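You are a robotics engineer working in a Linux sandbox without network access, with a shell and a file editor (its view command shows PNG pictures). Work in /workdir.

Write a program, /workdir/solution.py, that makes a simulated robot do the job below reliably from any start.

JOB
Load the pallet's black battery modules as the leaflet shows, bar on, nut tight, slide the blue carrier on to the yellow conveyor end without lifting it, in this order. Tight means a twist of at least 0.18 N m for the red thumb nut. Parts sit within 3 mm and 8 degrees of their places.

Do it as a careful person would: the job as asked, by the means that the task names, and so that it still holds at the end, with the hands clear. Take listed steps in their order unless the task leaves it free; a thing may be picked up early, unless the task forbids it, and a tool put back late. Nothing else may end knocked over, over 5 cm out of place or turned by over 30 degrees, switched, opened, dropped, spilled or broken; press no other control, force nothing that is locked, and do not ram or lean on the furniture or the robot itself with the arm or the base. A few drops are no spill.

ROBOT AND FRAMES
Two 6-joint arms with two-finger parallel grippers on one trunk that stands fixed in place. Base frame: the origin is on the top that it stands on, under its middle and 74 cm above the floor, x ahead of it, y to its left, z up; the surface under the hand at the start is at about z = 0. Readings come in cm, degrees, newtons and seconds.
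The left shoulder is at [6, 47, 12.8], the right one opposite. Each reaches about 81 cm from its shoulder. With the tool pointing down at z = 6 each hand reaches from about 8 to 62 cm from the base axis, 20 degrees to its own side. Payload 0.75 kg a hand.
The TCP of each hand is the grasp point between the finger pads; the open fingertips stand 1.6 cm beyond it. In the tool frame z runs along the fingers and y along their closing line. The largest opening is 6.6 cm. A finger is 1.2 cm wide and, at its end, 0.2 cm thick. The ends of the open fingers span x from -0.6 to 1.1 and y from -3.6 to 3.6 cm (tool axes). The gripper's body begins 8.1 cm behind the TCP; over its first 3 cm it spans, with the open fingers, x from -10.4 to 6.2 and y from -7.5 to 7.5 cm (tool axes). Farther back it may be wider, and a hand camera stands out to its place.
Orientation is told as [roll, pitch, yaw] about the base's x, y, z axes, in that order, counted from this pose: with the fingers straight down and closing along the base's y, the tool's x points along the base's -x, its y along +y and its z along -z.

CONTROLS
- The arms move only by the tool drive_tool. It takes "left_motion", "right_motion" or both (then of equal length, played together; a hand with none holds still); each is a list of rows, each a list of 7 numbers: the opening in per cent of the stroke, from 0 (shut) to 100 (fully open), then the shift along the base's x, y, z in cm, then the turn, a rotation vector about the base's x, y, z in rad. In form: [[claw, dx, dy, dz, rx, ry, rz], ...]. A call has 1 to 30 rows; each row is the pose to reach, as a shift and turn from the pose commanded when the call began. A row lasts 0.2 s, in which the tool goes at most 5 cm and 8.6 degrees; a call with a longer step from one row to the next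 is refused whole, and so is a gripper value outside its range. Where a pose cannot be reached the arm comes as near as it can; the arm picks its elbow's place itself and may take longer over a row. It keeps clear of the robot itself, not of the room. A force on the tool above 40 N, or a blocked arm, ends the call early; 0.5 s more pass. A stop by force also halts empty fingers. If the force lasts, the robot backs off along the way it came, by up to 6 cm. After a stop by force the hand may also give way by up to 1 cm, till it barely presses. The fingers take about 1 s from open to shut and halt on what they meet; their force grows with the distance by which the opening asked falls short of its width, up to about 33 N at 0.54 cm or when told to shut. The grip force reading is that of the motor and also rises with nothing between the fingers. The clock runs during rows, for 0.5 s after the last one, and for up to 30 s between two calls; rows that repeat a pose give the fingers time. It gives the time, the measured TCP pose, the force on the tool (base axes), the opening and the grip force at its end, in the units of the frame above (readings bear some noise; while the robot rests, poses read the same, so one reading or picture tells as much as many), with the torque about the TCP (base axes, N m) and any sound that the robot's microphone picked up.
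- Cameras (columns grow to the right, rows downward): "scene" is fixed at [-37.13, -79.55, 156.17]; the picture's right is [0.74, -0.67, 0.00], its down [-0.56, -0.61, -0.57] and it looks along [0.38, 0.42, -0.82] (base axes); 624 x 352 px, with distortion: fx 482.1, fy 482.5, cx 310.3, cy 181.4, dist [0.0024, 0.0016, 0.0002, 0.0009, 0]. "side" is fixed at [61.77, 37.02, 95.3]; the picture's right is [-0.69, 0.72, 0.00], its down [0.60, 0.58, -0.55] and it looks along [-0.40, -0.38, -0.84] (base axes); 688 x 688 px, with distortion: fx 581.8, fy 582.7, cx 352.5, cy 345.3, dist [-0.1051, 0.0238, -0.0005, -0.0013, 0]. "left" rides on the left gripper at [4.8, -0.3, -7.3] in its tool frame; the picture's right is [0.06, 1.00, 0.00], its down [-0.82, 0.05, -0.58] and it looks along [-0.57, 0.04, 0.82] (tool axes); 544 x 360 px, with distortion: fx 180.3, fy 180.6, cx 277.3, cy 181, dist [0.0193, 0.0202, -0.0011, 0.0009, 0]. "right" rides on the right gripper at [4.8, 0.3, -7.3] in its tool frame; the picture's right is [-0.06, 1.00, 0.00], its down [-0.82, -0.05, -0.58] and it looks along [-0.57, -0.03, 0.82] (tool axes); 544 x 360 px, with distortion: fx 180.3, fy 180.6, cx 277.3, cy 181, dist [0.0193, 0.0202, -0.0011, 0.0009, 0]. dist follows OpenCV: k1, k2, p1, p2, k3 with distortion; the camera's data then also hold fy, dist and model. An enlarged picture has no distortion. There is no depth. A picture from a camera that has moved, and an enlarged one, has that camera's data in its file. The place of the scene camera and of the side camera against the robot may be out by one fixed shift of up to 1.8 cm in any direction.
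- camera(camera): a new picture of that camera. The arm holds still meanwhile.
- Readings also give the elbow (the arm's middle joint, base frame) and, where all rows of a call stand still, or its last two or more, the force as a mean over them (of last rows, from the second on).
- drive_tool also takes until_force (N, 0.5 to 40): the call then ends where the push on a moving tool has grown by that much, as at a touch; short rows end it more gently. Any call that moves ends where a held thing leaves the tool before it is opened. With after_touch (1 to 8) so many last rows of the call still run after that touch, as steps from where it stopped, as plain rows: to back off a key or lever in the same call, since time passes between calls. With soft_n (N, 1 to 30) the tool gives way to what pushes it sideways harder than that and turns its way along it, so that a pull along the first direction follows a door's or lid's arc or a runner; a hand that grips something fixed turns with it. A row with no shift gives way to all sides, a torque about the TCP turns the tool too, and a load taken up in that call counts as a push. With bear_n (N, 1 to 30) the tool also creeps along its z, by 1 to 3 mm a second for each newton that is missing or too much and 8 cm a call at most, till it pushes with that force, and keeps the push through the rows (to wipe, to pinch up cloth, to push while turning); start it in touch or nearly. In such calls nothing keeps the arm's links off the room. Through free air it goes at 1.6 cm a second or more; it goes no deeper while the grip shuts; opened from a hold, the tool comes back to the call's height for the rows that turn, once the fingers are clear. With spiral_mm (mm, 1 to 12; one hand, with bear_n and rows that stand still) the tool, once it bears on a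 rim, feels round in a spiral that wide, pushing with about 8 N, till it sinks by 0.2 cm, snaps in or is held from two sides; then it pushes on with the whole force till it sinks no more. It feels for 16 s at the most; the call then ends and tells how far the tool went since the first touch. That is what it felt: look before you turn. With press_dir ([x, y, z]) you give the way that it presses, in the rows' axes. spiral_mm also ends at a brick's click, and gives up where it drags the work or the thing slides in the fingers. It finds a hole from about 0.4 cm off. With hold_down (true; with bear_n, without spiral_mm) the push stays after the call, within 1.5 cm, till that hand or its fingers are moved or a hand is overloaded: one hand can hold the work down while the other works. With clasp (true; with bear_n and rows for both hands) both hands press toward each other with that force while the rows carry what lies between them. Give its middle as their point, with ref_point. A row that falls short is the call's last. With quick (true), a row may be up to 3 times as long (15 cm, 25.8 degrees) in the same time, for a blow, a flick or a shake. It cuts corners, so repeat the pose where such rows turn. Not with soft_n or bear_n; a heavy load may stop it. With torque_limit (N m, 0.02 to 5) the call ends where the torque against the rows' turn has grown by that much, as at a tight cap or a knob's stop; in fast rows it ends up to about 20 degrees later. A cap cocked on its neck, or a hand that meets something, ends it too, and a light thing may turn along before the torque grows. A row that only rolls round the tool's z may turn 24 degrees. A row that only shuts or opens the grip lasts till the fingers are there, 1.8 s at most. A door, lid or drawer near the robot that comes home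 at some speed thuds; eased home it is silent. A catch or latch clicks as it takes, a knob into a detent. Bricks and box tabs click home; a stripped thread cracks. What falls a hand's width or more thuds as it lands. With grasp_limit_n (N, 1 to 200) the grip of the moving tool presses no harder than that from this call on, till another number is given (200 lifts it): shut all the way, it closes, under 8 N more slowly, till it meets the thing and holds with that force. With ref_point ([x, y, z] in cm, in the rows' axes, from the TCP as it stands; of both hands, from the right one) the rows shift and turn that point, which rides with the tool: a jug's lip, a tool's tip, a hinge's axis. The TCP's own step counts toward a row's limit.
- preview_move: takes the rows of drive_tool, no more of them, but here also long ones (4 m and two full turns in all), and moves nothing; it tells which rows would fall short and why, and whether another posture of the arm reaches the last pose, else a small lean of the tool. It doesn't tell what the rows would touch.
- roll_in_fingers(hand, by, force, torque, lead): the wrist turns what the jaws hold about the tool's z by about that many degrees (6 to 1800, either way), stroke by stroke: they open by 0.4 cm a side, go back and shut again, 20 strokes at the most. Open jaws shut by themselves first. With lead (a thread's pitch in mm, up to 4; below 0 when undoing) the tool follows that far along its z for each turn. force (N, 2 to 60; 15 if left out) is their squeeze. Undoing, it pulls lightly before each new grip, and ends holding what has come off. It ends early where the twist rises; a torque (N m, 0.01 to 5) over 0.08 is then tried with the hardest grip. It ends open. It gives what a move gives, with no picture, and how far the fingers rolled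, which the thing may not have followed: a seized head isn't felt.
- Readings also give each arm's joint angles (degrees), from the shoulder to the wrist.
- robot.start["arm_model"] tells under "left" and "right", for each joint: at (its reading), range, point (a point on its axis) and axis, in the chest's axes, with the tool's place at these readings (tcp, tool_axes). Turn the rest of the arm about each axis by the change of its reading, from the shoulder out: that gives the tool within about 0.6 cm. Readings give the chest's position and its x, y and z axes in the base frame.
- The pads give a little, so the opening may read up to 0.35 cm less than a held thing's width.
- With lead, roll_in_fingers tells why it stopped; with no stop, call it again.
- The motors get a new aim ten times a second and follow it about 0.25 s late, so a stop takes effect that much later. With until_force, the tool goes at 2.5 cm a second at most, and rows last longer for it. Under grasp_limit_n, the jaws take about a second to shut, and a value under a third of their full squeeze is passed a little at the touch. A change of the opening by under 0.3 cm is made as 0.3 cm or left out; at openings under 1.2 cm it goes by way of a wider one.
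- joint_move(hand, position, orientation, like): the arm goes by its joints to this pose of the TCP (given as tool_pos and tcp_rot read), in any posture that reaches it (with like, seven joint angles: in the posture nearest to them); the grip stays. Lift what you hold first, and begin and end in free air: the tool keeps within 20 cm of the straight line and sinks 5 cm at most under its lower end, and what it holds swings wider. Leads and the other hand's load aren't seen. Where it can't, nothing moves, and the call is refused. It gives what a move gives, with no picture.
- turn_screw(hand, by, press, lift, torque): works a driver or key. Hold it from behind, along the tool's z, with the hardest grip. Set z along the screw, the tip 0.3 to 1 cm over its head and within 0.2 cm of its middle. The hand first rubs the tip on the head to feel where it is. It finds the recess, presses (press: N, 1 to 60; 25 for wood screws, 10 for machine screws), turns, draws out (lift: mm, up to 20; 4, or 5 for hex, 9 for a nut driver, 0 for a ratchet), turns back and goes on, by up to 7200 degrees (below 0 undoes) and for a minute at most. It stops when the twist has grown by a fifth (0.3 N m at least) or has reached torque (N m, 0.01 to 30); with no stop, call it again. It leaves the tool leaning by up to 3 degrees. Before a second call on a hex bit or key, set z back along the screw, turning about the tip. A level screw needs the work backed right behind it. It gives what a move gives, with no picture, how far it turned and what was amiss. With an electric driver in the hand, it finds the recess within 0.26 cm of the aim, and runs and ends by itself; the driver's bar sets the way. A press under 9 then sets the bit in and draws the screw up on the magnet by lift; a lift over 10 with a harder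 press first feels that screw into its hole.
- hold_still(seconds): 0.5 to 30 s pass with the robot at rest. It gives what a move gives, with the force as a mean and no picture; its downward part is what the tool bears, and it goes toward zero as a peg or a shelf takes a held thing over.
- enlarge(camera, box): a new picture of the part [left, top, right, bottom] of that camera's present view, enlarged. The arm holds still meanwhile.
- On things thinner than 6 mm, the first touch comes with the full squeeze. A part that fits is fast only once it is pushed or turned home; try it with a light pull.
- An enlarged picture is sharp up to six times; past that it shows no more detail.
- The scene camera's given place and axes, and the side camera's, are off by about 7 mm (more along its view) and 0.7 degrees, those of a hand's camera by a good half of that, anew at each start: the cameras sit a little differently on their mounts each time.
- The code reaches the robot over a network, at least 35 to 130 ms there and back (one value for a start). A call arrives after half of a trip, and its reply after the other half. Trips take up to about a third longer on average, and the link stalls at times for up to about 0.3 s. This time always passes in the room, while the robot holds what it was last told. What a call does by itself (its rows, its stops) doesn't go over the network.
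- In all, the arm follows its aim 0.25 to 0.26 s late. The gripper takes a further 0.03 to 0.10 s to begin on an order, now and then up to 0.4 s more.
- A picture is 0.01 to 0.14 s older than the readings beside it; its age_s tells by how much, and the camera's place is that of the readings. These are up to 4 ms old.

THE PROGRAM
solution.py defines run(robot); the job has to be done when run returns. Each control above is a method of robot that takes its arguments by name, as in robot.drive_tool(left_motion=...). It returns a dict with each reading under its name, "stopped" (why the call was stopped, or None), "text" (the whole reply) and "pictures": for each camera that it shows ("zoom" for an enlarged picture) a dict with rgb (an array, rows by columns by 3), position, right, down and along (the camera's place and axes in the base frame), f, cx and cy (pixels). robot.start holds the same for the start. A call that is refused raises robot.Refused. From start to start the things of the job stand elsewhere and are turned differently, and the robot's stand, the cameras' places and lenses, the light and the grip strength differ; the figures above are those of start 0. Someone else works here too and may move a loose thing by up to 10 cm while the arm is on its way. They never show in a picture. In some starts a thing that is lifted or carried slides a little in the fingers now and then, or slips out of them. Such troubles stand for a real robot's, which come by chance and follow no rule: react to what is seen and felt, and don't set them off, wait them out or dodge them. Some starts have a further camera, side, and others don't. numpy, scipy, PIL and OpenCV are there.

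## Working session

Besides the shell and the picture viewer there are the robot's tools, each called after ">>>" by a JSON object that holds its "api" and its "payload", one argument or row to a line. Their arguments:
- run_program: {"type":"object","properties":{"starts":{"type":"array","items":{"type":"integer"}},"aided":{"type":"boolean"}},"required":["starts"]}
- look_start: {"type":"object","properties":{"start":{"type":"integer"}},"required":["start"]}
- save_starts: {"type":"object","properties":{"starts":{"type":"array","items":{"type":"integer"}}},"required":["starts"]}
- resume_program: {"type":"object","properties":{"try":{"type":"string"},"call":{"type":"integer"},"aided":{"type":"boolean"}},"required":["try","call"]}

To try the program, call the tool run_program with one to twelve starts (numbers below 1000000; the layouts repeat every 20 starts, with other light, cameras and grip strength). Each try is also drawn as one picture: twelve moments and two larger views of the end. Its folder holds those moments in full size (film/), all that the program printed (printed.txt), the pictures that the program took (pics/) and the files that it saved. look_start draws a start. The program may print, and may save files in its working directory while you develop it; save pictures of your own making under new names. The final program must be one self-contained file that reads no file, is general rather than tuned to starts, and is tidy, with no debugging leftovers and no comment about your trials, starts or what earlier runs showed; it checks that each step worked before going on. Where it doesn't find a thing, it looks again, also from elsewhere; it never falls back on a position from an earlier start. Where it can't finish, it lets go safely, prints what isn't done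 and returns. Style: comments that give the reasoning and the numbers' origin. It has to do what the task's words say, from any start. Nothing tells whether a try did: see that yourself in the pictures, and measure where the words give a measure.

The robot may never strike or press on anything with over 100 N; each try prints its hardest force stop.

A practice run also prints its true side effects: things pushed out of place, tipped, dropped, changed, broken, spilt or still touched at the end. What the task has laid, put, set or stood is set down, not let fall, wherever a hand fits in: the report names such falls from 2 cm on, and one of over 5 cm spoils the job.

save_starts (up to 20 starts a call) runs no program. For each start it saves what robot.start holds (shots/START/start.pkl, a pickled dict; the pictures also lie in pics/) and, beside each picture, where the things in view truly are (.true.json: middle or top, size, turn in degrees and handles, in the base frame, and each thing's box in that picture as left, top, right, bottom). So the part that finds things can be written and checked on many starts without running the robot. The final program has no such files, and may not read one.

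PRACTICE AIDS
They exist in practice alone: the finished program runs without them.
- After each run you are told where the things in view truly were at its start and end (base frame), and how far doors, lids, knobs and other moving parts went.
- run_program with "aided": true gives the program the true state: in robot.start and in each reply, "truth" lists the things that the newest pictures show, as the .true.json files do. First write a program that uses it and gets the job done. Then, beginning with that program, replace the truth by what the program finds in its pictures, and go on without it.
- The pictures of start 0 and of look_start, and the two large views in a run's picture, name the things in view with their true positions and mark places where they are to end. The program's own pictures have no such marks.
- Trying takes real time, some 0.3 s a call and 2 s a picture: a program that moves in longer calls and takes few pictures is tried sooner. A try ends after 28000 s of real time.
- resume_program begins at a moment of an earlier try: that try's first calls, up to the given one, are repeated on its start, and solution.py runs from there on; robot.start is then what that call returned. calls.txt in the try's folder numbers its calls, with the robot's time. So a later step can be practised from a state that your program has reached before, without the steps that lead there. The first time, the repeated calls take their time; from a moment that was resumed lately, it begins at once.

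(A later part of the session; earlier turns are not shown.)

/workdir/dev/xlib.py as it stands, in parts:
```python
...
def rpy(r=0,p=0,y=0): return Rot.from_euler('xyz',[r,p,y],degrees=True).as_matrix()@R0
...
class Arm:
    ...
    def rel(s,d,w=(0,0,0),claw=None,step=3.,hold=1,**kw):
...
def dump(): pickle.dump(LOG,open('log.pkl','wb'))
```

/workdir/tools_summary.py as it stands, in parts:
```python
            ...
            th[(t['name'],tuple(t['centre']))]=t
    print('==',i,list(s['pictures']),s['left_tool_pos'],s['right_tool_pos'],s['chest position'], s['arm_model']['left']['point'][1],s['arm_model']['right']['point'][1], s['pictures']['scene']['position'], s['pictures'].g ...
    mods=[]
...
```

>>> {"api": "run_program", "payload": {
  "starts": [9],
  "aided": true
}}

```text
start 9: the program ran to its end; ended at 92 s after 78 calls; force stops 0; side effects: none; picture: runs/004_start9/film.png
truly, at the start (base frame, cm): compact battery module middle [34.7, 47.2, 8.3], turned -110.0 degrees; compact battery module middle [34.4, 40.4, 8.3], turned -61.0 degrees; compact battery module middle [33.8, 33.7, 8.3], turned -129.0 degrees; compact battery module middle [33.4, 26.9, 8.3], turned -96.0 degrees; compact battery module middle [25.7, 47.6, 8.3], turned -79.0 degrees; compact battery module middle [25.3, 40.9, 8.3], turned -88.0 degrees; compact battery module middle [25.1, 34.1, 8.3], turned -110.0 degrees; compact battery module middle [24.8, 27.2, 8.3], turned -120.0 degrees; hold-down bar middle [41.8, -18.4, 5.5], turned -80.0 degrees; red thumb nut middle [44.6, -34.7, 5.7], turned -80.0 degrees; blue carrier middle [27.5, -0.2, 10.4], turned -90.0 degrees; shallow cardboard tray middle [29.7, 37.2, 5.0], turned -93.0 degrees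; quarter pallet middle [29.7, 37.2, 1.8], turned -93.0 degrees; conveyor roller middle [27.5, -44.6, 3.0], turned to 0.0 degrees (shut 0.0, open 360.0); conveyor roller middle [27.5, -39.5, 3.0], turned to 0.0 degrees (shut 0.0, open 360.0); conveyor roller middle [27.5, -34.5, 3.0], turned to 0.0 degrees (shut 0.0, open 360.0)
truly, at the end (base frame, cm): compact battery module middle [34.7, 47.2, 8.3], turned -110.0 degrees; compact battery module middle [34.4, 40.4, 8.3], turned -61.0 degrees; compact battery module middle [33.8, 33.7, 8.3], turned -129.0 degrees; compact battery module middle [33.4, 26.9, 8.3], turned -96.0 degrees; compact battery module middle [25.7, 47.6, 8.3], turned -79.0 degrees; compact battery module middle [25.3, 40.9, 8.3], turned -88.0 degrees; compact battery module middle [25.1, 34.1, 8.3], turned -110.0 degrees; compact battery module middle [24.8, 27.2, 8.3], turned -120.0 degrees; hold-down bar middle [41.8, -18.4, 5.5], turned -80.0 degrees; red thumb nut middle [44.6, -34.7, 5.7], turned -80.0 degrees; blue carrier middle [27.5, -0.2, 10.4], turned -90.0 degrees; conveyor roller middle [27.5, -24.4, 3.0], turned to 0.0 degrees (shut 0.0, open 360.0); conveyor roller middle [27.5, -29.4, 3.0], turned to 0.0 degrees (shut 0.0, open 360.0); conveyor roller middle [27.5, -19.3, 3.0], turned to 0.0 degrees (shut 0.0, open 360.0); conveyor roller middle [27.5, -34.5, 3.0], turned to 0.0 degrees (shut 0.0, open 360.0); conveyor roller middle [27.5, -14.3, 3.0], turned to 0.0 degrees (shut 0.0, open 360.0)
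truly, parts that move: conveyor roller turns from 0 (shut) to 360 (open) degrees: 0 at the start, 0 to 0 on the way, 0 at the end; conveyor roller turns from 0 (shut) to 360 (open) degrees: 0 at the start, 0 to 0 on the way, 0 at the end; conveyor roller turns from 0 (shut) to 360 (open) degrees: 0 at the start, 0 to 0 on the way, 0 at the end; conveyor roller turns from 0 (shut) to 360 (open) degrees: 0 at the start, 0 to 0 on the way, 0 at the end; conveyor roller turns from 0 (shut) to 360 (open) degrees: 0 at the start, 0 to 0 on the way, 0 at the end; conveyor roller turns from 0 (shut) to 360 (open) degrees: 0 at the start, 0 to 0 on the way, 0 at the end; conveyor roller turns from 0 (shut) to 360 (open) degrees: 0 at the start, 0 to 0 on the way, 0 at the end
o [27 45 20] err [0.04 0.08 0.03] [-0.1  0.1 -0.3] F [3.3, -0.1, 1.5] t 35.7
left go [27 45 30] err [-0.23  0.09  0.22] [ 1.4  0.7 -0.1] F [-3.5, 0.4, -2.6] t 39.1
right go [ 25 -20  30] err [-0.22 -0.23  0.13] [-0.3 -0.5  0.1] F [-2.0, -3.5, -3.9] t 42.1
right go [22.5 -0.2 28. ] err [ 0.43 -0.6  -0.38] [-1.  -0.2 -0. ] F [-2.5, -3.8, -2.0] t 44.2
right go [22.5 -0.2 28. ] err [ 0.01 -0.01 -0.19] [ 0.5 -0.1 -0.1] F [0.1, -0.7, -0.1] t 45.2
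right go [22.5 -0.2 21. ] err [-0.04  0.37 -1.44] [-1.9  0.8 -0.1] F [3.4, 8.1, 3.2] t 46.6
right go [22.5 -0.2 21. ] err [-0.09  0.08 -0.05] [ 0.1 -0.2 -0.1] F [2.3, 6.3, 2.6] t 47.6
right go [22.5 -8.2 21. ] err [-0.14  0.02  0.73] [ 0.4 -0.1  0. ] F [2.2, 6.3, 0.9] t 49.0
right go [22.5 -8.2 21. ] err [-0.02 -0.05  0.05] [ 0.4 -0.1  0. ] F [2.1, 3.9, 1.3] t 50.0
right go [27.5 -8.2 21. ] err [-0.07 -0.54  1.08] [-0.1  2.5 -0.1] F [-3.0, -5.5, -2.8] t 53.5
right go [27.5 -8.2 21. ] err [0.13 0.04 0.03] [ 0.2 -0.1  0.4] F [0.4, 0.0, 0.6] t 54.5
right go [ 27.5 -12.2  26. ] err [ 0.06  0.53 -1.41] [-1.4  0.8 -0. ] F [1.3, 3.4, -1.1] t 55.9
right go [ 27.5 -12.2  26. ] err [-0.04 -0.02 -0.17] [-0.5  0.2 -0.1] F [-0.7, 0.5, -2.6] t 56.9
right go [24.5 -5.2 24. ] err [-0.04 -0.48  1.69] [-0.1 -2.3  0.4] F [-1.8, -5.8, -2.8] t 59.1
right go [24.5 -5.2 24. ] err [-0.08  0.15  0.34] [ 0.3 -0.6  0.1] F [1.4, 0.4, 2.4] t 60.1
right go [24.5 -0.2 24. ] err [ 0.14  0.01 -0.5 ] [-0.5 -0.1 -0.4] F [0.8, 1.1, 1.6] t 63.3
right go [24.5 -0.2 24. ] err [ 0.07 -0.03 -0.43] [-0.6 -0.  -0.2] F [-1.7, -7.3, -4.3] t 64.5
right go [24.5 -0.2 24. ] err [-0.2   0.06 -0.24] [-1.7 -5.8 -7.8] F [-0.4, 1.7, 1.0] t 66.1
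right go [24.5 -0.2 24. ] err [-0.18  0.17  0.14] [ 0.5 -3.9 -5.6] F [-2.7, -4.1, -1.8] t 67.1
right go [ 39 -18  22] err [ 0.08 -0.19 -1.01] [-1.8  2.3  0.8] F [5.9, 5.1, 2.1] t 69.5
right go [ 39 -18  22] err [ 0.12 -0.15 -0.04] [-0.  -0.2 -0.2] F [4.8, 4.0, 0.8] t 70.5
right go [ 42 -22  16] err [-0.33 -0.05  1.68] [ 1.7  1.8 -0.4] F [0.2, 0.6, 1.8] t 74.0
right go [ 42 -22  16] err [ 0.05 -0.18 -0.03] [ 0.3 -0.1  0.4] F [0.6, 1.0, 3.0] t 75.0
right go [ 43 -34  14] err [ 0.02  0.16 -1.45] [-0.9  2.1  0.4] F [6.6, 2.2, 0.9] t 78.4
right go [ 43 -34  14] err [ 0.02  0.06 -0.13] [-0.2  0.2 -0.2] F [3.9, 0.8, -0.5] t 79.4
right go [ 12 -25  20] err [ 0.13 -0.2   0.77] [-0.9 -1.3 -0.1] F [1.5, 0.8, -3.4] t 82.4
right go [ 12 -25  20] err [-0.08  0.21  0.52] [ 0.5 -0.8 -0.1] F [0.0, 3.8, 2.7] t 83.5
100 6.6
70 4.6
40 2.6
0 0.0
taken
```

```bash
cd /workdir; head -30 runs/004_start9/printed.txt; ls runs/004_start9/pics | grep png | tr '\n' ' '; python3 -c "
import pickle
from PIL import Image
L=pickle.load(open('runs/004_start9/log.pkl','rb'))
print([(i,l['tag'],l['side']) for i,l in enumerate(L)]); print(L[0]['own'].keys())
idx=[0,1,2,4,6,9,10,20,21,22,23,26]
W=Image.new('RGB',(544*3,360*4))
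for k,i in enumerate(idx): W.paste(Image.fromarray(L[i]['pic']['rgb']),((k%3)*544,(k//3)*360))
W.save('v/a.png')
"
```

```text
left go [25 20 30] err [-0.16  0.23  0.02] [ 0.3 -0.2 -0.2] F [-2.2, 3.3, -3.2] t 2.4
left go [22.5 -0.2 28. ] err [ 0.03  0.86 -0.23] [ 0.6 -0.4  0. ] F [-1.0, 4.5, -2.1] t 4.5
left go [22.5 -0.2 28. ] err [ 0.1   0.69 -0.08] [ 0.2 -0.6  0. ] F [-1.1, 2.3, 0.2] t 5.3
left go [22.5 -0.2 21. ] err [-0.14 -0.36 -1.88] [ 2.1  0.9 -0. ] F [3.5, -9.6, 3.0] t 6.8
left go [22.5 -0.2 21. ] err [-0.11 -0.12 -0.06] [-0.4 -0.   0.2] F [0.5, -6.5, 1.1] t 7.8
left go [22.5  7.8 21. ] err [0.15 0.21 0.83] [-0.5 -0.   0.2] F [2.7, -5.6, 1.1] t 9.2
left go [22.5  7.8 21. ] err [0.15 0.21 0.34] [-0.5 -0.   0.1] F [2.7, -4.5, 2.3] t 10.2
left go [27.5  7.8 21. ] err [-0.19  0.22  0.88] [-0.4  2.2 -0.1] F [-2.8, 5.9, -3.3] t 13.6
left go [27.5  7.8 21. ] err [ 0.13 -0.09  0.25] [-0.3 -0.1 -0.2] F [1.3, -1.0, 2.0] t 14.6
left go [27.5 11.8 26. ] err [ 0.15 -0.42 -1.49] [ 1.5  0.9 -0.2] F [1.8, -4.4, 1.5] t 16.0
left go [27.5 11.8 26. ] err [ 0.    0.07 -0.25] [0.7 0.2 0. ] F [2.1, -2.6, -0.7] t 17.0
left go [24.5  4.8 24. ] err [-0.13  0.38  1.53] [ 0.2 -2.3  0. ] F [-2.8, 6.7, -3.4] t 19.2
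left go [24.5  4.8 24. ] err [-0.09 -0.02  0.35] [-0.5 -0.5  0.1] F [-0.8, -0.1, 2.2] t 20.2
left go [24.5 -0.2 24. ] err [ 0.07  0.15 -0.52] [ 0.8 -0.1  0. ] F [-1.8, 6.6, -2.8] t 23.3
left go [24.5 -0.2 24. ] err [ 0.02 -0.16 -0.02] [ 0.   0.1 -0.2] F [-3.4, 9.1, -4.7] t 24.2
left go [24.5 -0.2 24. ] err [-0.11  0.05 -0.05] [ 2.3 -8.  10.7] F [-1.9, 2.5, -1.1] t 25.9
left go [24.5 -0.2 24. ] err [-0.08  0.08  0.04] [ 1.4 -7.   9.5] F [-1.0, -0.2, 0.6] t 26.7
t: 26.7
left_tool_pos: [24.42, -0.12, 24.04]
left_tcp_rot: [0.9, 17.9, 9.8]
left_ft_force: [-1.0, -0.2, 0.6]
left_torque: [-0.09, -0.05, 0.03]
left_grip_width: 6.6
left_finger_force: 0.0
left_joint angles: [62.2, 47.7, 0.0, 13.5, 20.2, 123.8, 82.3]
left_elbow: [18.19, 23.79, 28.6]
left hand out of reach, approached as far as the arm can: row 1 (row 1: joint 5 at its end (1 is at the shoulder); short by 0.2 cm and 5.0 degrees)
right_tool_pos: [39.66, -46.98, 28.25]
right_tcp_rot: [-0.2, 0.7, -0.1]
right_ft_force: [-1.8, 0.1, -1.3]
000_left.png 000_right.png 000_scene.png 000_side.png 002_left.png 006_left.png 009_left.png 012_left.png 016_left.png 019_left.png 023_left.png 026_left.png 030_left.png 034_left.png 038_left.png 042_right.png 045_right.png 049_right.png 052_right.png 056_right.png 059_right.png 063_right.png 067_right.png 070_right.png 074_right.png 078_right.png 081_right.png 086_right.png 088_right.png 091_right.png 093_right.png [(0, 'high', 'left'), (1, 'car', 'left'), (2, 'car', 'left'), (3, 'car', 'left'), (4, 'car', 'left'), (5, 'car', 'left'), (6, 'car', 'left'), (7, 'car', 'left'), (8, 'car', 'left'), (9, 'pal', 'left'), (10, 'pal', 'left'), (11, 'high', 'right'), (12, 'car', 'right'), (13, 'car', 'right'), (14, 'car', 'right'), (15, 'car', 'right'), (16, 'car', 'right'), (17, 'car', 'right'), (18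, 'car', 'right'), (19, 'car', 'right'), (20, 'bar', 'right'), (21, 'bar', 'right'), (22, 'nut', 'right'), (23, 'fing', 'right'), (24, 'fing', 'right'), (25, 'fing', 'right'), (26, 'fing', 'right')]
dict_keys(['stopped', 'text', 'taken', 'truth'])
```

View /workdir/v/a.png

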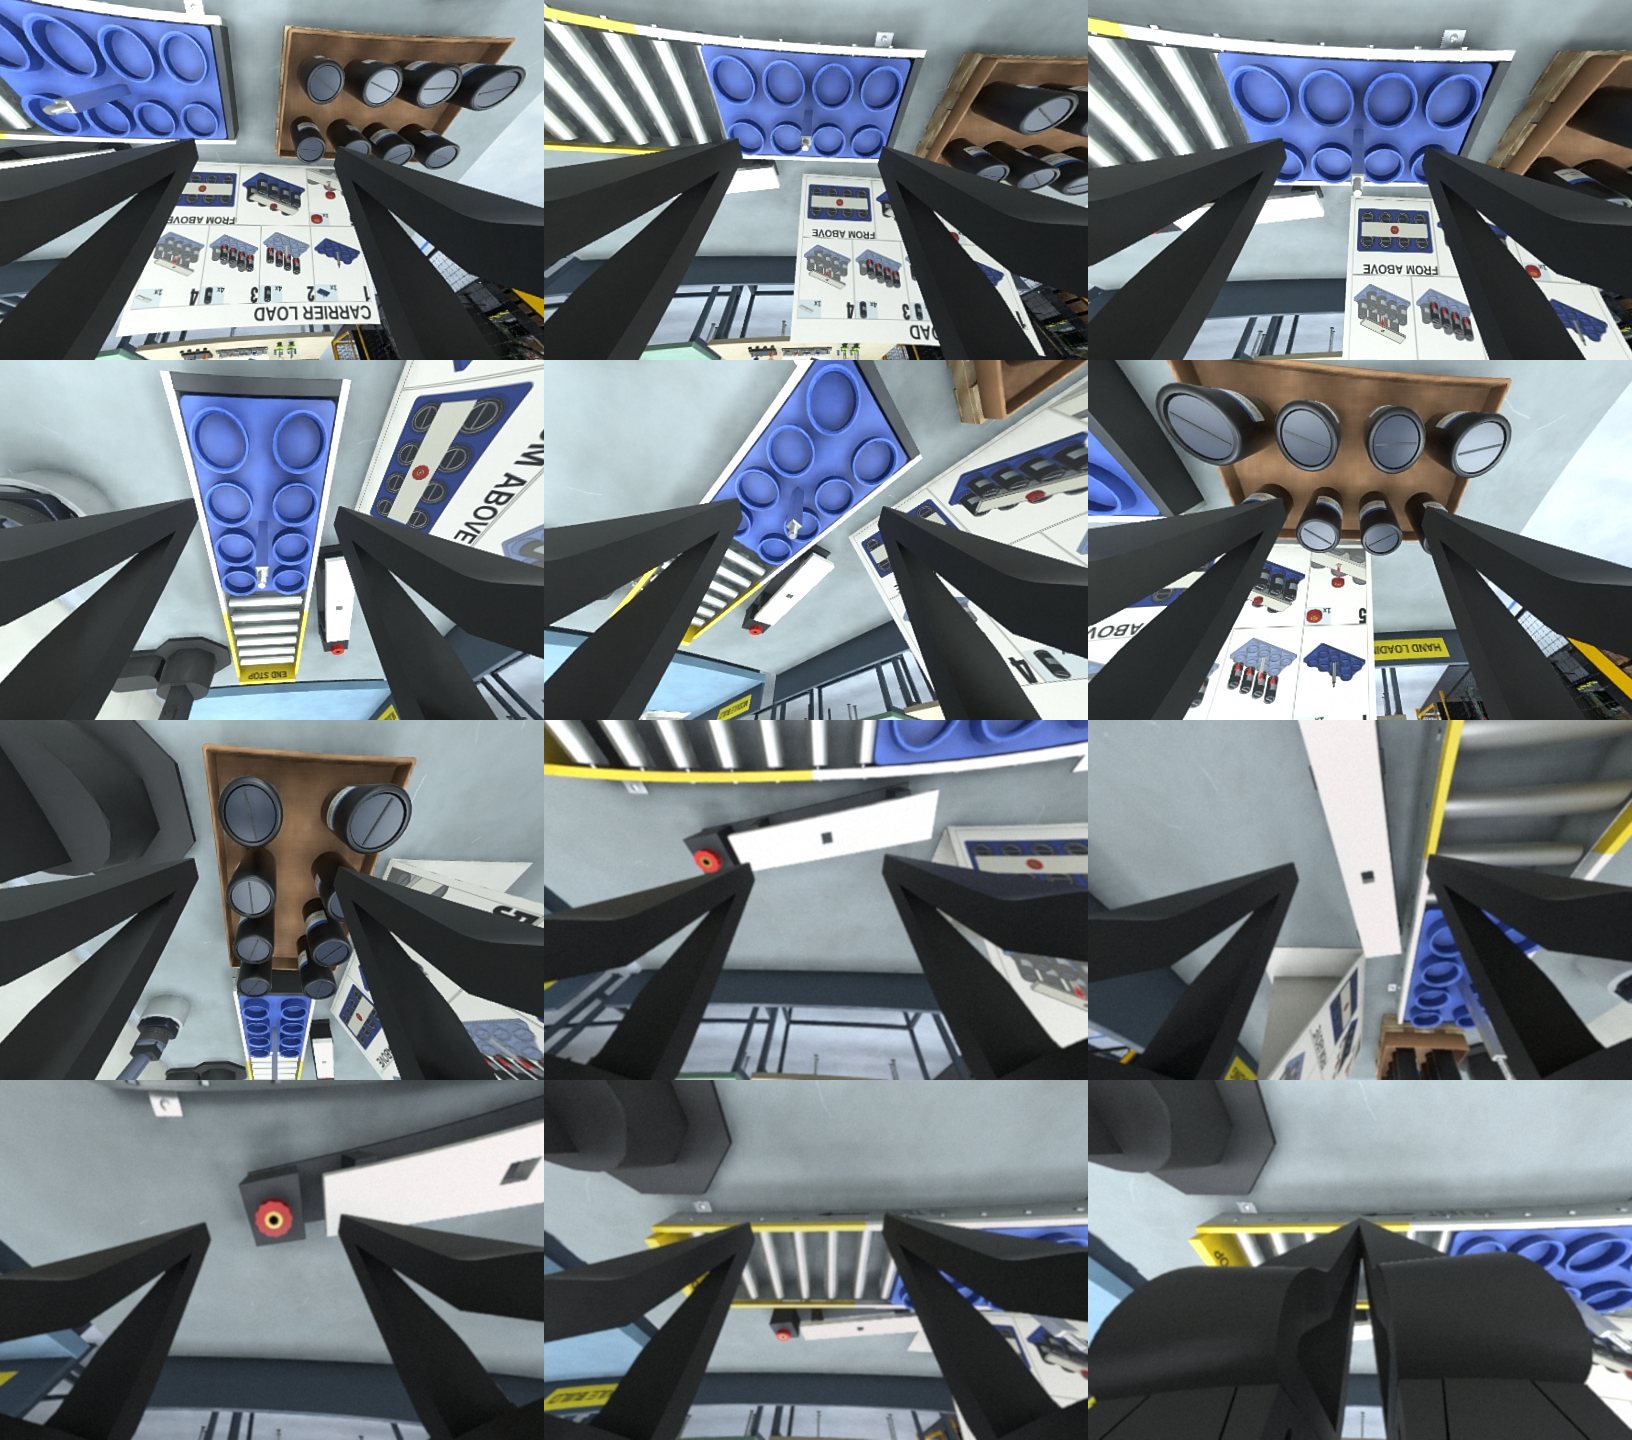

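```bash
cd /workdir; cat > dev/geo.py <<'E'
import numpy as np, json, cv2, pickle
from PIL import Image
from scipy.spatial.transform import Rotation as Rot
def loadpic(png):
    p=json.load(open(png[:-4]+'.json'))
    p={k:(np.array(v) if isinstance(v,list) else v) for k,v in p.items()}
    p['rgb']=np.array(Image.open(png).convert('RGB')); return p
def pose(p):
    R=np.array([p['right'],p['down'],p['along']]).T
    u,s,vt=np.linalg.svd(R); return u@vt,np.array(p['position'],float)
def proj(p,X,Rt=None):
    R,t=Rt or pose(p)
    c=(np.asarray(X,float)-t)@R
    x,y=c[...,0]/c[...,2],c[...,1]/c[...,2]
    if p.get('dist') is not None:
        k1,k2,p1,p2,k3=p['dist']; r2=x*x+y*y; g=1+r2*(k1+r2*(k2+r2*k3))
        x,y=x*g+2*p1*x*y+p2*(r2+2*x*x), y*g+p1*(r2+2*y*y)+2*p2*x*y
    return np.stack([p['f']*x+p['cx'],p.get('fy',p['f'])*y+p['cy']],-1)
def ray(p,uv,Rt=None):
    R,t=Rt or pose(p)
    K=np.array([[p['f'],0,p['cx']],[0,p.get('fy',p['f']),p['cy']],[0,0,1.]])
    n=cv2.undistortPointsIter(np.asarray(uv,float).reshape(-1,1,2),K,p.get('dist',np.zeros(5)),None,None,(3,50,1e-9)).reshape(-1,2)
    return np.c_[n,np.ones(len(n))]@R.T
def onplane(p,uv,z,Rt=None):
    R,t=Rt or pose(p); d=ray(p,uv,(R,t))
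    return t+d*((z-t[2])/d[:,2:3])
def ortho(p,z,x0,x1,y0,y1,s,Rt=None):
    xs=np.arange(x0,x1,1/s); ys=np.arange(y0,y1,1/s)
    X=np.stack(np.broadcast_arrays(xs[:,None],ys[None,:],z),-1)
    uv=proj(p,X,Rt).astype(np.float32)
    return cv2.remap(p['rgb'],uv[...,0],uv[...,1],cv2.INTER_CUBIC)
E
python3 -c "
import sys; sys.path.insert(0,'dev')
from geo import *
p=loadpic('runs/003_start9/pics/006_zoom.png')
p2=loadpic('runs/003_start9/pics/008_zoom.png')
a=ortho(p,6.5,16,38,-16,16,25)
b=ortho(p2,6.5,16,38,-16,16,25)
im=np.vstack([a,b]).copy()
for i in range(0,im.shape[1],125): im[:,i]=(255,0,0)
for i in range(0,550,125): im[i]=(255,0,0); im[550+i]=(255,0,0)
Image.fromarray(im).save('v/a.png')
"
```

```text
(no output)
```

View /workdir/v/a.png

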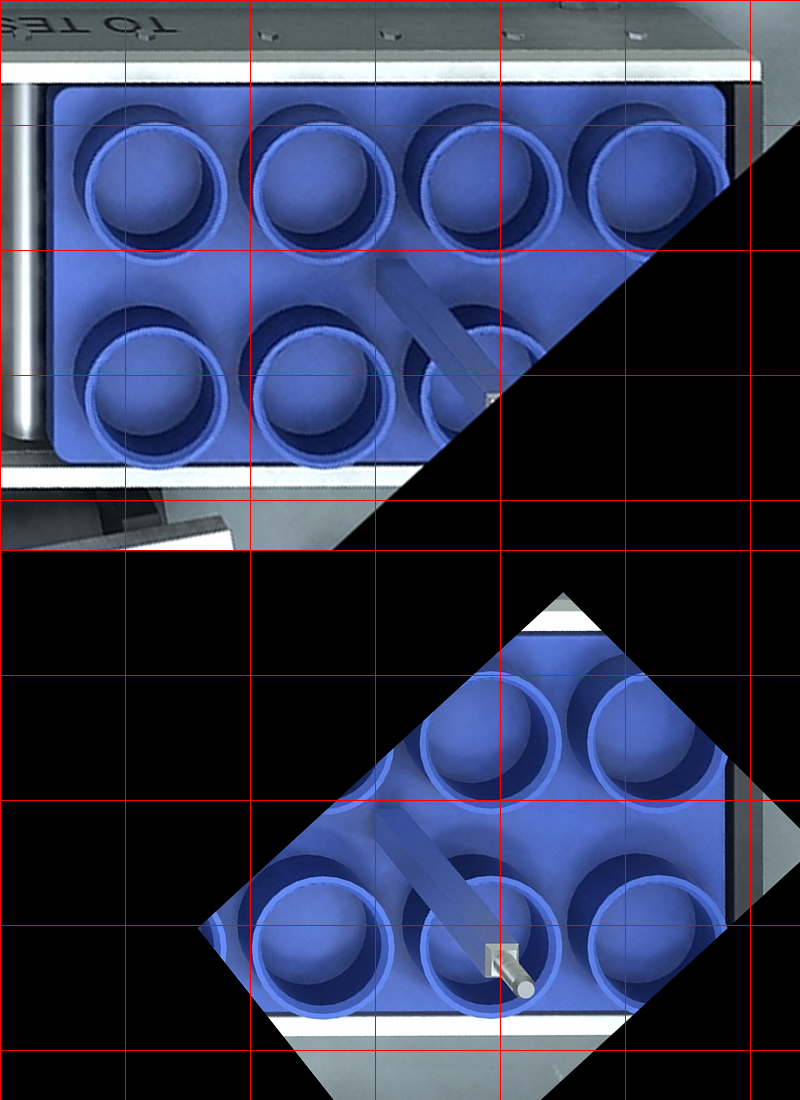

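```bash
cd /workdir; cat > dev/e2.py <<'E'
def run(robot):
    rng=np.random.default_rng(0)
    out=[]
    for side in ('left','right'):
        A=Arm(robot,side)
        if side=='right': A.r=last
        sg=1 if side=='left' else -1
        pc,Rc=A.p,A.R
        def cmd(p,R,tag,**kw):
            nonlocal pc,Rc
            A.rel(np.array(p)-pc,Rot.from_matrix(R@Rc.T).as_rotvec(),**kw)
            pc,Rc=np.array(p,float),R
            out.append(dict(side=side,tag=tag,pc=pc,Rc=Rc,r={k:v for k,v in A.r.items() if k!='pictures'}))
        c=np.array([25,sg*8,22.])
        cmd(c,rpy(),'go')
        for i in range(3): cmd(c,rpy(),'stay')
        for ax in range(3):
            for s in [0.3,0.6,0.9,1.2,1.5,1.8,2.1,1.8,1.5,1.2,.9,.6,.3,0,-.3,-.6,-.9,-1.2,-1.5,-1.2,-.9,-.6,-.3,0]:
                cmd(c+np.eye(3)[ax]*s,rpy(),'ax%d'%ax)
        for i in range(40):
            cmd(np.array([28,sg*20,23.])+rng.uniform(-1,1,3)*[8,12,3],rpy(*rng.uniform(-1,1,3)*[6,6,40]),'rand')
            for j in range(2):
                cmd(pc+rng.uniform(-1,1,3)*1.0,Rot.from_rotvec(rng.uniform(-1,1,3)*2,degrees=True).as_matrix()@Rc,'small')
        cmd([25,sg*40,28],rpy(),'go')
        last=A.r
    pickle.dump((robot.start['arm_model'],out),open('j.pkl','wb'))
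E
cat dev/xlib.py dev/e2.py > solution.py
```

```text
(no output)
```

>>> {"api": "run_program", "payload": {
  "starts": [9,3]
}}

```text
start 9: the program ran to its end; ended at 461 s after 394 calls; force stops 0; side effects: none; picture: runs/005_start9/film.png
truly, at the start (base frame, cm): compact battery module middle [34.7, 47.2, 8.3], turned -110.0 degrees; compact battery module middle [34.4, 40.4, 8.3], turned -61.0 degrees; compact battery module middle [33.8, 33.7, 8.3], turned -129.0 degrees; compact battery module middle [33.4, 26.9, 8.3], turned -96.0 degrees; compact battery module middle [25.7, 47.6, 8.3], turned -79.0 degrees; compact battery module middle [25.3, 40.9, 8.3], turned -88.0 degrees; compact battery module middle [25.1, 34.1, 8.3], turned -110.0 degrees; compact battery module middle [24.8, 27.2, 8.3], turned -120.0 degrees; hold-down bar middle [41.8, -18.4, 5.5], turned -80.0 degrees; red thumb nut middle [44.6, -34.7, 5.7], turned -80.0 degrees; blue carrier middle [27.5, -0.2, 10.4], turned -90.0 degrees; shallow cardboard tray middle [29.7, 37.2, 5.0], turned -93.0 degrees; quarter pallet middle [29.7, 37.2, 1.8], turned -93.0 degrees; conveyor roller middle [27.5, -44.6, 3.0], turned to 0.0 degrees (shut 0.0, open 360.0); conveyor roller middle [27.5, -39.5, 3.0], turned to 0.0 degrees (shut 0.0, open 360.0); conveyor roller middle [27.5, -34.5, 3.0], turned to 0.0 degrees (shut 0.0, open 360.0)
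truly, at the end (base frame, cm): compact battery module middle [34.7, 47.2, 8.3], turned -110.0 degrees; compact battery module middle [34.4, 40.4, 8.3], turned -61.0 degrees; compact battery module middle [33.8, 33.7, 8.3], turned -129.0 degrees; compact battery module middle [33.4, 26.9, 8.3], turned -96.0 degrees; compact battery module middle [25.7, 47.6, 8.3], turned -79.0 degrees; compact battery module middle [25.3, 40.9, 8.3], turned -88.0 degrees; compact battery module middle [25.1, 34.1, 8.3], turned -110.0 degrees; compact battery module middle [24.8, 27.2, 8.3], turned -120.0 degrees; hold-down bar middle [41.8, -18.4, 5.5], turned -80.0 degrees; red thumb nut middle [44.6, -34.7, 5.7], turned -80.0 degrees; blue carrier middle [27.5, -0.2, 10.4], turned -90.0 degrees; shallow cardboard tray middle [29.7, 37.2, 5.0], turned -93.0 degrees; conveyor roller middle [27.5, -39.5, 3.0], turned to 0.0 degrees (shut 0.0, open 360.0); conveyor roller middle [27.5, -44.6, 3.0], turned to 0.0 degrees (shut 0.0, open 360.0); conveyor roller middle [27.5, -34.5, 3.0], turned to 0.0 degrees (shut 0.0, open 360.0); quarter pallet middle [29.7, 37.2, 1.8], turned -93.0 degrees
truly, parts that move: conveyor roller turns from 0 (shut) to 360 (open) degrees: 0 at the start, 0 to 0 on the way, 0 at the end; conveyor roller turns from 0 (shut) to 360 (open) degrees: 0 at the start, 0 to 0 on the way, 0 at the end; conveyor roller turns from 0 (shut) to 360 (open) degrees: 0 at the start, 0 to 0 on the way, 0 at the end; conveyor roller turns from 0 (shut) to 360 (open) degrees: 0 at the start, 0 to 0 on the way, 0 at the end; conveyor roller turns from 0 (shut) to 360 (open) degrees: 0 at the start, 0 to 0 on the way, 0 at the end; conveyor roller turns from 0 (shut) to 360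 (open) degrees: 0 at the start, 0 to 0 on the way, 0 at the end; conveyor roller turns from 0 (shut) to 360 (open) degrees: 0 at the start, 0 to 0 on the way, 0 at the end

start 3: the program ran to its end; ended at 482 s after 394 calls; force stops 0; side effects: none; picture: runs/005_start3/film.png
truly, at the start (base frame, cm): compact battery module middle [41.3, 40.9, 8.3], turned -130.0 degrees; compact battery module middle [38.8, 34.7, 8.3], turned -81.0 degrees; compact battery module middle [35.9, 28.6, 8.3], turned -149.0 degrees; compact battery module middle [33.2, 22.3, 8.3], turned -116.0 degrees; compact battery module middle [33.0, 44.4, 8.3], turned -99.0 degrees; compact battery module middle [30.3, 38.2, 8.3], turned -108.0 degrees; compact battery module middle [27.8, 31.9, 8.3], turned -130.0 degrees; compact battery module middle [25.2, 25.6, 8.3], turned -140.0 degrees; hold-down bar middle [44.7, -27.3, 5.5], turned -90.0 degrees; red thumb nut middle [44.8, -43.8, 5.7], turned -90.0 degrees; blue carrier middle [27.5, -0.2, 10.4], turned -90.0 degrees; shallow cardboard tray middle [33.2, 33.3, 5.0], turned -113.0 degrees; quarter pallet middle [33.2, 33.3, 1.8], turned -113.0 degrees; conveyor roller middle [27.5, -44.6, 3.0], turned to 0.0 degrees (shut 0.0, open 360.0); conveyor roller middle [27.5, -39.5, 3.0], turned to 0.0 degrees (shut 0.0, open 360.0); conveyor roller middle [27.5, -34.5, 3.0], turned to 0.0 degrees (shut 0.0, open 360.0)
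truly, at the end (base frame, cm): compact battery module middle [41.3, 40.9, 8.3], turned -130.0 degrees; compact battery module middle [38.8, 34.7, 8.3], turned -81.0 degrees; compact battery module middle [35.9, 28.6, 8.3], turned -149.0 degrees; compact battery module middle [33.2, 22.3, 8.3], turned -116.0 degrees; compact battery module middle [33.0, 44.4, 8.3], turned -99.0 degrees; compact battery module middle [30.3, 38.2, 8.3], turned -108.0 degrees; compact battery module middle [27.8, 31.9, 8.3], turned -130.0 degrees; compact battery module middle [25.2, 25.6, 8.3], turned -140.0 degrees; hold-down bar middle [44.7, -27.3, 5.5], turned -90.0 degrees; red thumb nut middle [44.8, -43.8, 5.7], turned -90.0 degrees; blue carrier middle [27.5, -0.2, 10.4], turned -90.0 degrees; conveyor roller middle [27.5, -39.5, 3.0], turned to 0.0 degrees (shut 0.0, open 360.0); conveyor roller middle [27.5, -44.6, 3.0], turned to 0.0 degrees (shut 0.0, open 360.0); conveyor roller middle [27.5, -34.5, 3.0], turned to 0.0 degrees (shut 0.0, open 360.0); shallow cardboard tray middle [33.2, 33.3, 5.0], turned -113.0 degrees; conveyor roller middle [27.5, -29.4, 3.0], turned to 0.0 degrees (shut 0.0, open 360.0)
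truly, parts that move: conveyor roller turns from 0 (shut) to 360 (open) degrees: 0 at the start, 0 to 0 on the way, 0 at the end; conveyor roller turns from 0 (shut) to 360 (open) degrees: 0 at the start, 0 to 0 on the way, 0 at the end; conveyor roller turns from 0 (shut) to 360 (open) degrees: 0 at the start, 0 to 0 on the way, 0 at the end; conveyor roller turns from 0 (shut) to 360 (open) degrees: 0 at the start, 0 to 0 on the way, 0 at the end; conveyor roller turns from 0 (shut) to 360 (open) degrees: 0 at the start, 0 to 0 on the way, 0 at the end; conveyor roller turns from 0 (shut) to 360 (open) degrees: 0 at the start, 0 to 0 on the way, 0 at the end; conveyor roller turns from 0 (shut) to 360 (open) degrees: 0 at the start, 0 to 0 on the way, 0 at the end
```

```bash
cd /workdir; cat > dev/an_j.py <<'E'
import numpy as np,pickle,sys
from scipy.spatial.transform import Rotation as Rot
import matplotlib; matplotlib.use('Agg'); import matplotlib.pyplot as plt
R0=np.diag([-1.,1.,-1.])
def rpy(r=0,p=0,y=0): return Rot.from_euler('xyz',[r,p,y],degrees=True).as_matrix()@R0
J6=[0,1,3,4,5,6]
def fk(m,q,chest):
    R=np.eye(3);t=np.zeros(3);ax=[];pt=[]
    for k,j in enumerate(J6):
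        a=np.array(m['axis'][j]);a/=np.linalg.norm(a);p=np.array(m['point'][j])
        ax.append(R@a);pt.append(R@p+t)
        Rj=Rot.from_rotvec(a*np.radians(q[k]-m['at'][j])).as_matrix()
        t=t+R@(p-Rj@p);R=R@Rj
    p=R@np.array(m['tcp'])+t
    Jm=np.array([np.r_[np.cross(a,p-o),a] for a,o in zip(ax,pt)]).T
    return p+chest,R@np.array(m['tool_axes']).T,Jm
def ik(m,q,p,R,chest):
    q=np.array(q,float)
    for i in range(20):
        p1,R1,Jm=fk(m,q,chest)
        q+=np.degrees(np.linalg.solve(Jm,np.r_[p-p1,Rot.from_matrix(R@R1.T).as_rotvec()]))
    return q
if __name__=='__main__':
  fig,axs=plt.subplots(4,6,figsize=(20,12))
  row=0
  for f in ('runs/005_start9/j.pkl','runs/005_start3/j.pkl'):
    am,out=pickle.load(open(f,'rb'))
    for side in('left','right'):
        m=am[side];D=[];E=[];Q=[];T=[];QC=[]
        for o in out:
            if o['side']!=side: continue
            r=o['r'];q=np.array(r[side+'_joint angles'])[J6];ch=np.array(r['chest position'])
            p,R,Jm=fk(m,q,ch)
            E.append(p-r[side+'_tool_pos'])
            qm=ik(m,q,np.array(r[side+'_tool_pos']),rpy(*r[side+'_tcp_rot']),ch)
            qc=ik(m,q,o['pc'],o['Rc'],ch)
            Q.append(qm);QC.append(qc)
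            T.append(Jm.T@np.r_[np.array(r[side+'_ft_force'])/100,r[side+'_torque']])
            if 'out of reach' in r['text']: QC[-1]=qm*np.nan
        Q,QC,T,E=map(np.array,(Q,QC,T,E))
        print(side,'fk err',E.mean(0).round(2),E.std(0).round(2),abs(E).max(0).round(2))
        D=QC-Q
        for j in range(6):
            dq=np.diff(Q[:,j]);
            axs[row,j].plot(np.sign(dq)*np.sqrt(abs(dq)),D[1:,j],'.');axs[row,j].grid();axs[row,j].set_title(f'{side} j{j}')
            ok=np.isfinite(D[:,j]); k=np.polyfit(D[ok,j],T[ok,j],1); print('  j',j,'tau/deg',k.round(3),'res',np.std(T[ok,j]-np.polyval(k,D[ok,j])).round(3))
        row+=1
  plt.tight_layout();plt.savefig('v/a.png',dpi=70)
E
python3 dev/an_j.py
```

```text
Traceback (most recent call last):
  File "/workdir/dev/an_j.py", line 3, in <module>
    import matplotlib; matplotlib.use('Agg'); import matplotlib.pyplot as plt
    ^^^^^^^^^^^^^^^^^
ModuleNotFoundError: No module named 'matplotlib'
```

View /workdir/v/a.png

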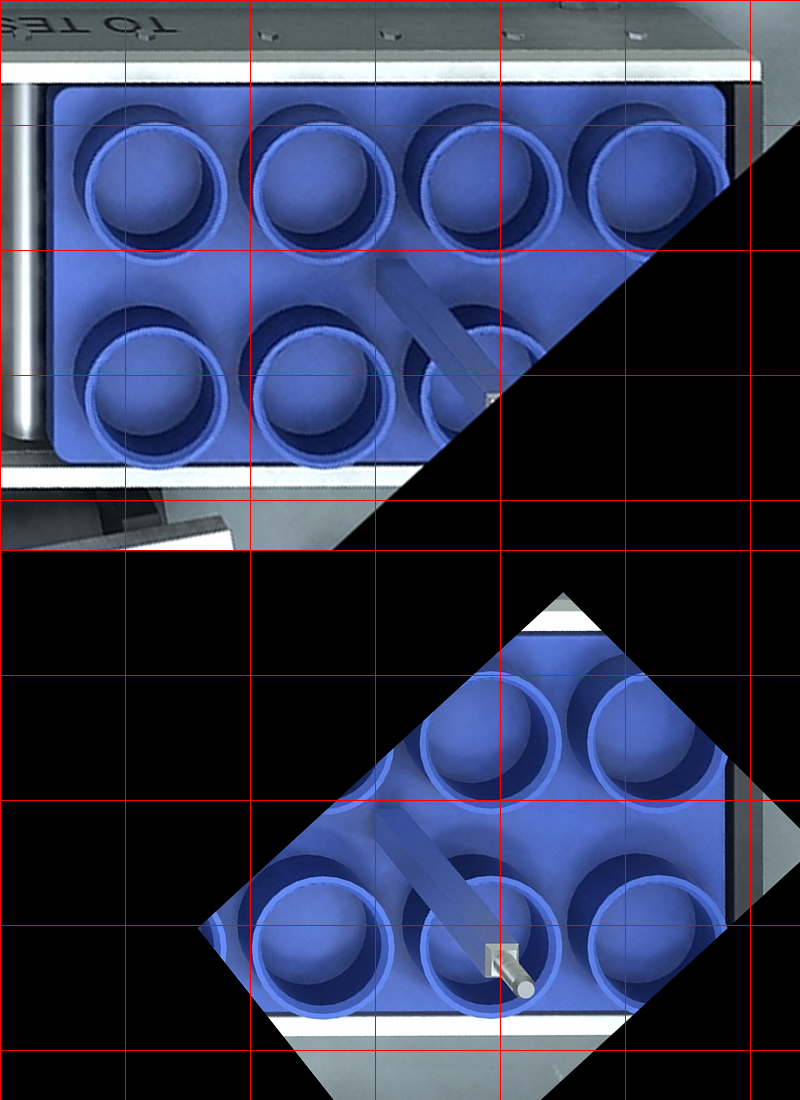

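```bash
cd /workdir; cat > dev/plot.py <<'E'
import numpy as np,cv2
def panel(series,title='',w=260,h=190,line=False):
    im=np.full((h,w,3),255,np.uint8)
    X=np.concatenate([np.asarray(s[0],float) for s in series]);Y=np.concatenate([np.asarray(s[1],float) for s in series])
    x0,x1,y0,y1=np.nanmin(X),np.nanmax(X)+1e-9,np.nanmin(Y),np.nanmax(Y)+1e-9
    f=lambda x,y:(int(10+(x-x0)/(x1-x0)*(w-20)),int(h-15-(y-y0)/(y1-y0)*(h-35)))
    cv2.line(im,f(x0,0),f(x1,0),(200,200,200));cv2.line(im,f(0,y0),f(0,y1),(200,200,200))
    for s,c in zip(series,[(200,0,0),(0,0,220),(0,150,0),(0,0,0),(200,0,200),(0,170,170)]):
        P=[f(x,y) for x,y in zip(*s) if np.isfinite(x+y)]
        for p in P: cv2.circle(im,p,1,c,-1)
        if line: cv2.polylines(im,[np.array(P)],False,c)
    cv2.putText(im,f'{title} y[{y0:.2f},{y1:.2f}]',(2,12),0,.4,(0,0,0));cv2.putText(im,f'x[{x0:.2f},{x1:.2f}]',(2,h-2),0,.4,(0,0,0))
    cv2.rectangle(im,(0,0),(w-1,h-1),(0,0,0));return im
def grid(ims,cols,path='/workdir/v/a.png',rgb=False):
    h=max(i.shape[0] for i in ims);w=max(i.shape[1] for i in ims)
    W=np.zeros((h*((len(ims)+cols-1)//cols),w*cols,3),np.uint8)
    for k,i in enumerate(ims): W[(k//cols)*h:(k//cols)*h+i.shape[0],(k%cols)*w:(k%cols)*w+i.shape[1]]=i
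    cv2.imwrite(path,W[...,::-1] if rgb else W)
E
python3 - <<'E'
import re
s=open('/workdir/dev/an_j.py').read()
s=s.replace("import matplotlib; matplotlib.use('Agg'); import matplotlib.pyplot as plt","from plot import *")
s=s.replace("fig,axs=plt.subplots(4,6,figsize=(20,12))","ims=[]")
s=s.replace("axs[row,j].plot(np.sign(dq)*np.sqrt(abs(dq)),D[1:,j],'.');axs[row,j].grid();axs[row,j].set_title(f'{side} j{j}')","ims.append(panel([(np.sign(dq)*np.sqrt(abs(dq)),D[1:,j])],f'{side} j{j}',240,170))")
s=s.replace("plt.tight_layout();plt.savefig('v/a.png',dpi=70)","grid(ims,6)")
open('/workdir/dev/an_j.py','w').write(s)
E
python3 dev/an_j.py
```

```text
left fk err [-0.    0.01  0.02] [0.02 0.02 0.03] [0.06 0.07 0.08]
  j 0 tau/deg [-0.17  -0.026] res 0.214
  j 1 tau/deg [0.131 0.297] res 0.405
  j 2 tau/deg [-2.185 -0.46 ] res 0.823
  j 3 tau/deg [0.011 0.017] res 0.11
  j 4 tau/deg [ 0.962 -0.071] res 0.783
  j 5 tau/deg [-0.017 -0.006] res 0.023
right fk err [0.01 0.01 0.02] [0.02 0.02 0.03] [0.06 0.06 0.1 ]
  j 0 tau/deg [-0.08  -0.046] res 0.208
  j 1 tau/deg [0.188 0.188] res 0.432
  j 2 tau/deg [-2.032 -0.365] res 0.783
  j 3 tau/deg [-0.054  0.048] res 0.106
  j 4 tau/deg [0.756 0.08 ] res 0.793
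  j 5 tau/deg [-0.01  -0.006] res 0.023
left fk err [-0.   -0.   -0.01] [0.03 0.02 0.03] [0.07 0.06 0.07]
  j 0 tau/deg [-0.201 -0.073] res 0.217
  j 1 tau/deg [0.149 0.264] res 0.436
  j 2 tau/deg [-1.769 -0.412] res 0.965
  j 3 tau/deg [ 0.042 -0.01 ] res 0.118
  j 4 tau/deg [ 0.552 -0.014] res 0.822
  j 5 tau/deg [-0.022 -0.009] res 0.02
right fk err [ 0.    0.   -0.01] [0.02 0.02 0.03] [0.06 0.05 0.06]
  j 0 tau/deg [-0.085 -0.021] res 0.194
  j 1 tau/deg [0.167 0.246] res 0.394
  j 2 tau/deg [-1.654  0.012] res 0.859
  j 3 tau/deg [-0.089  0.045] res 0.102
  j 4 tau/deg [0.631 0.187] res 0.711
  j 5 tau/deg [-0.022 -0.007] res 0.022
```

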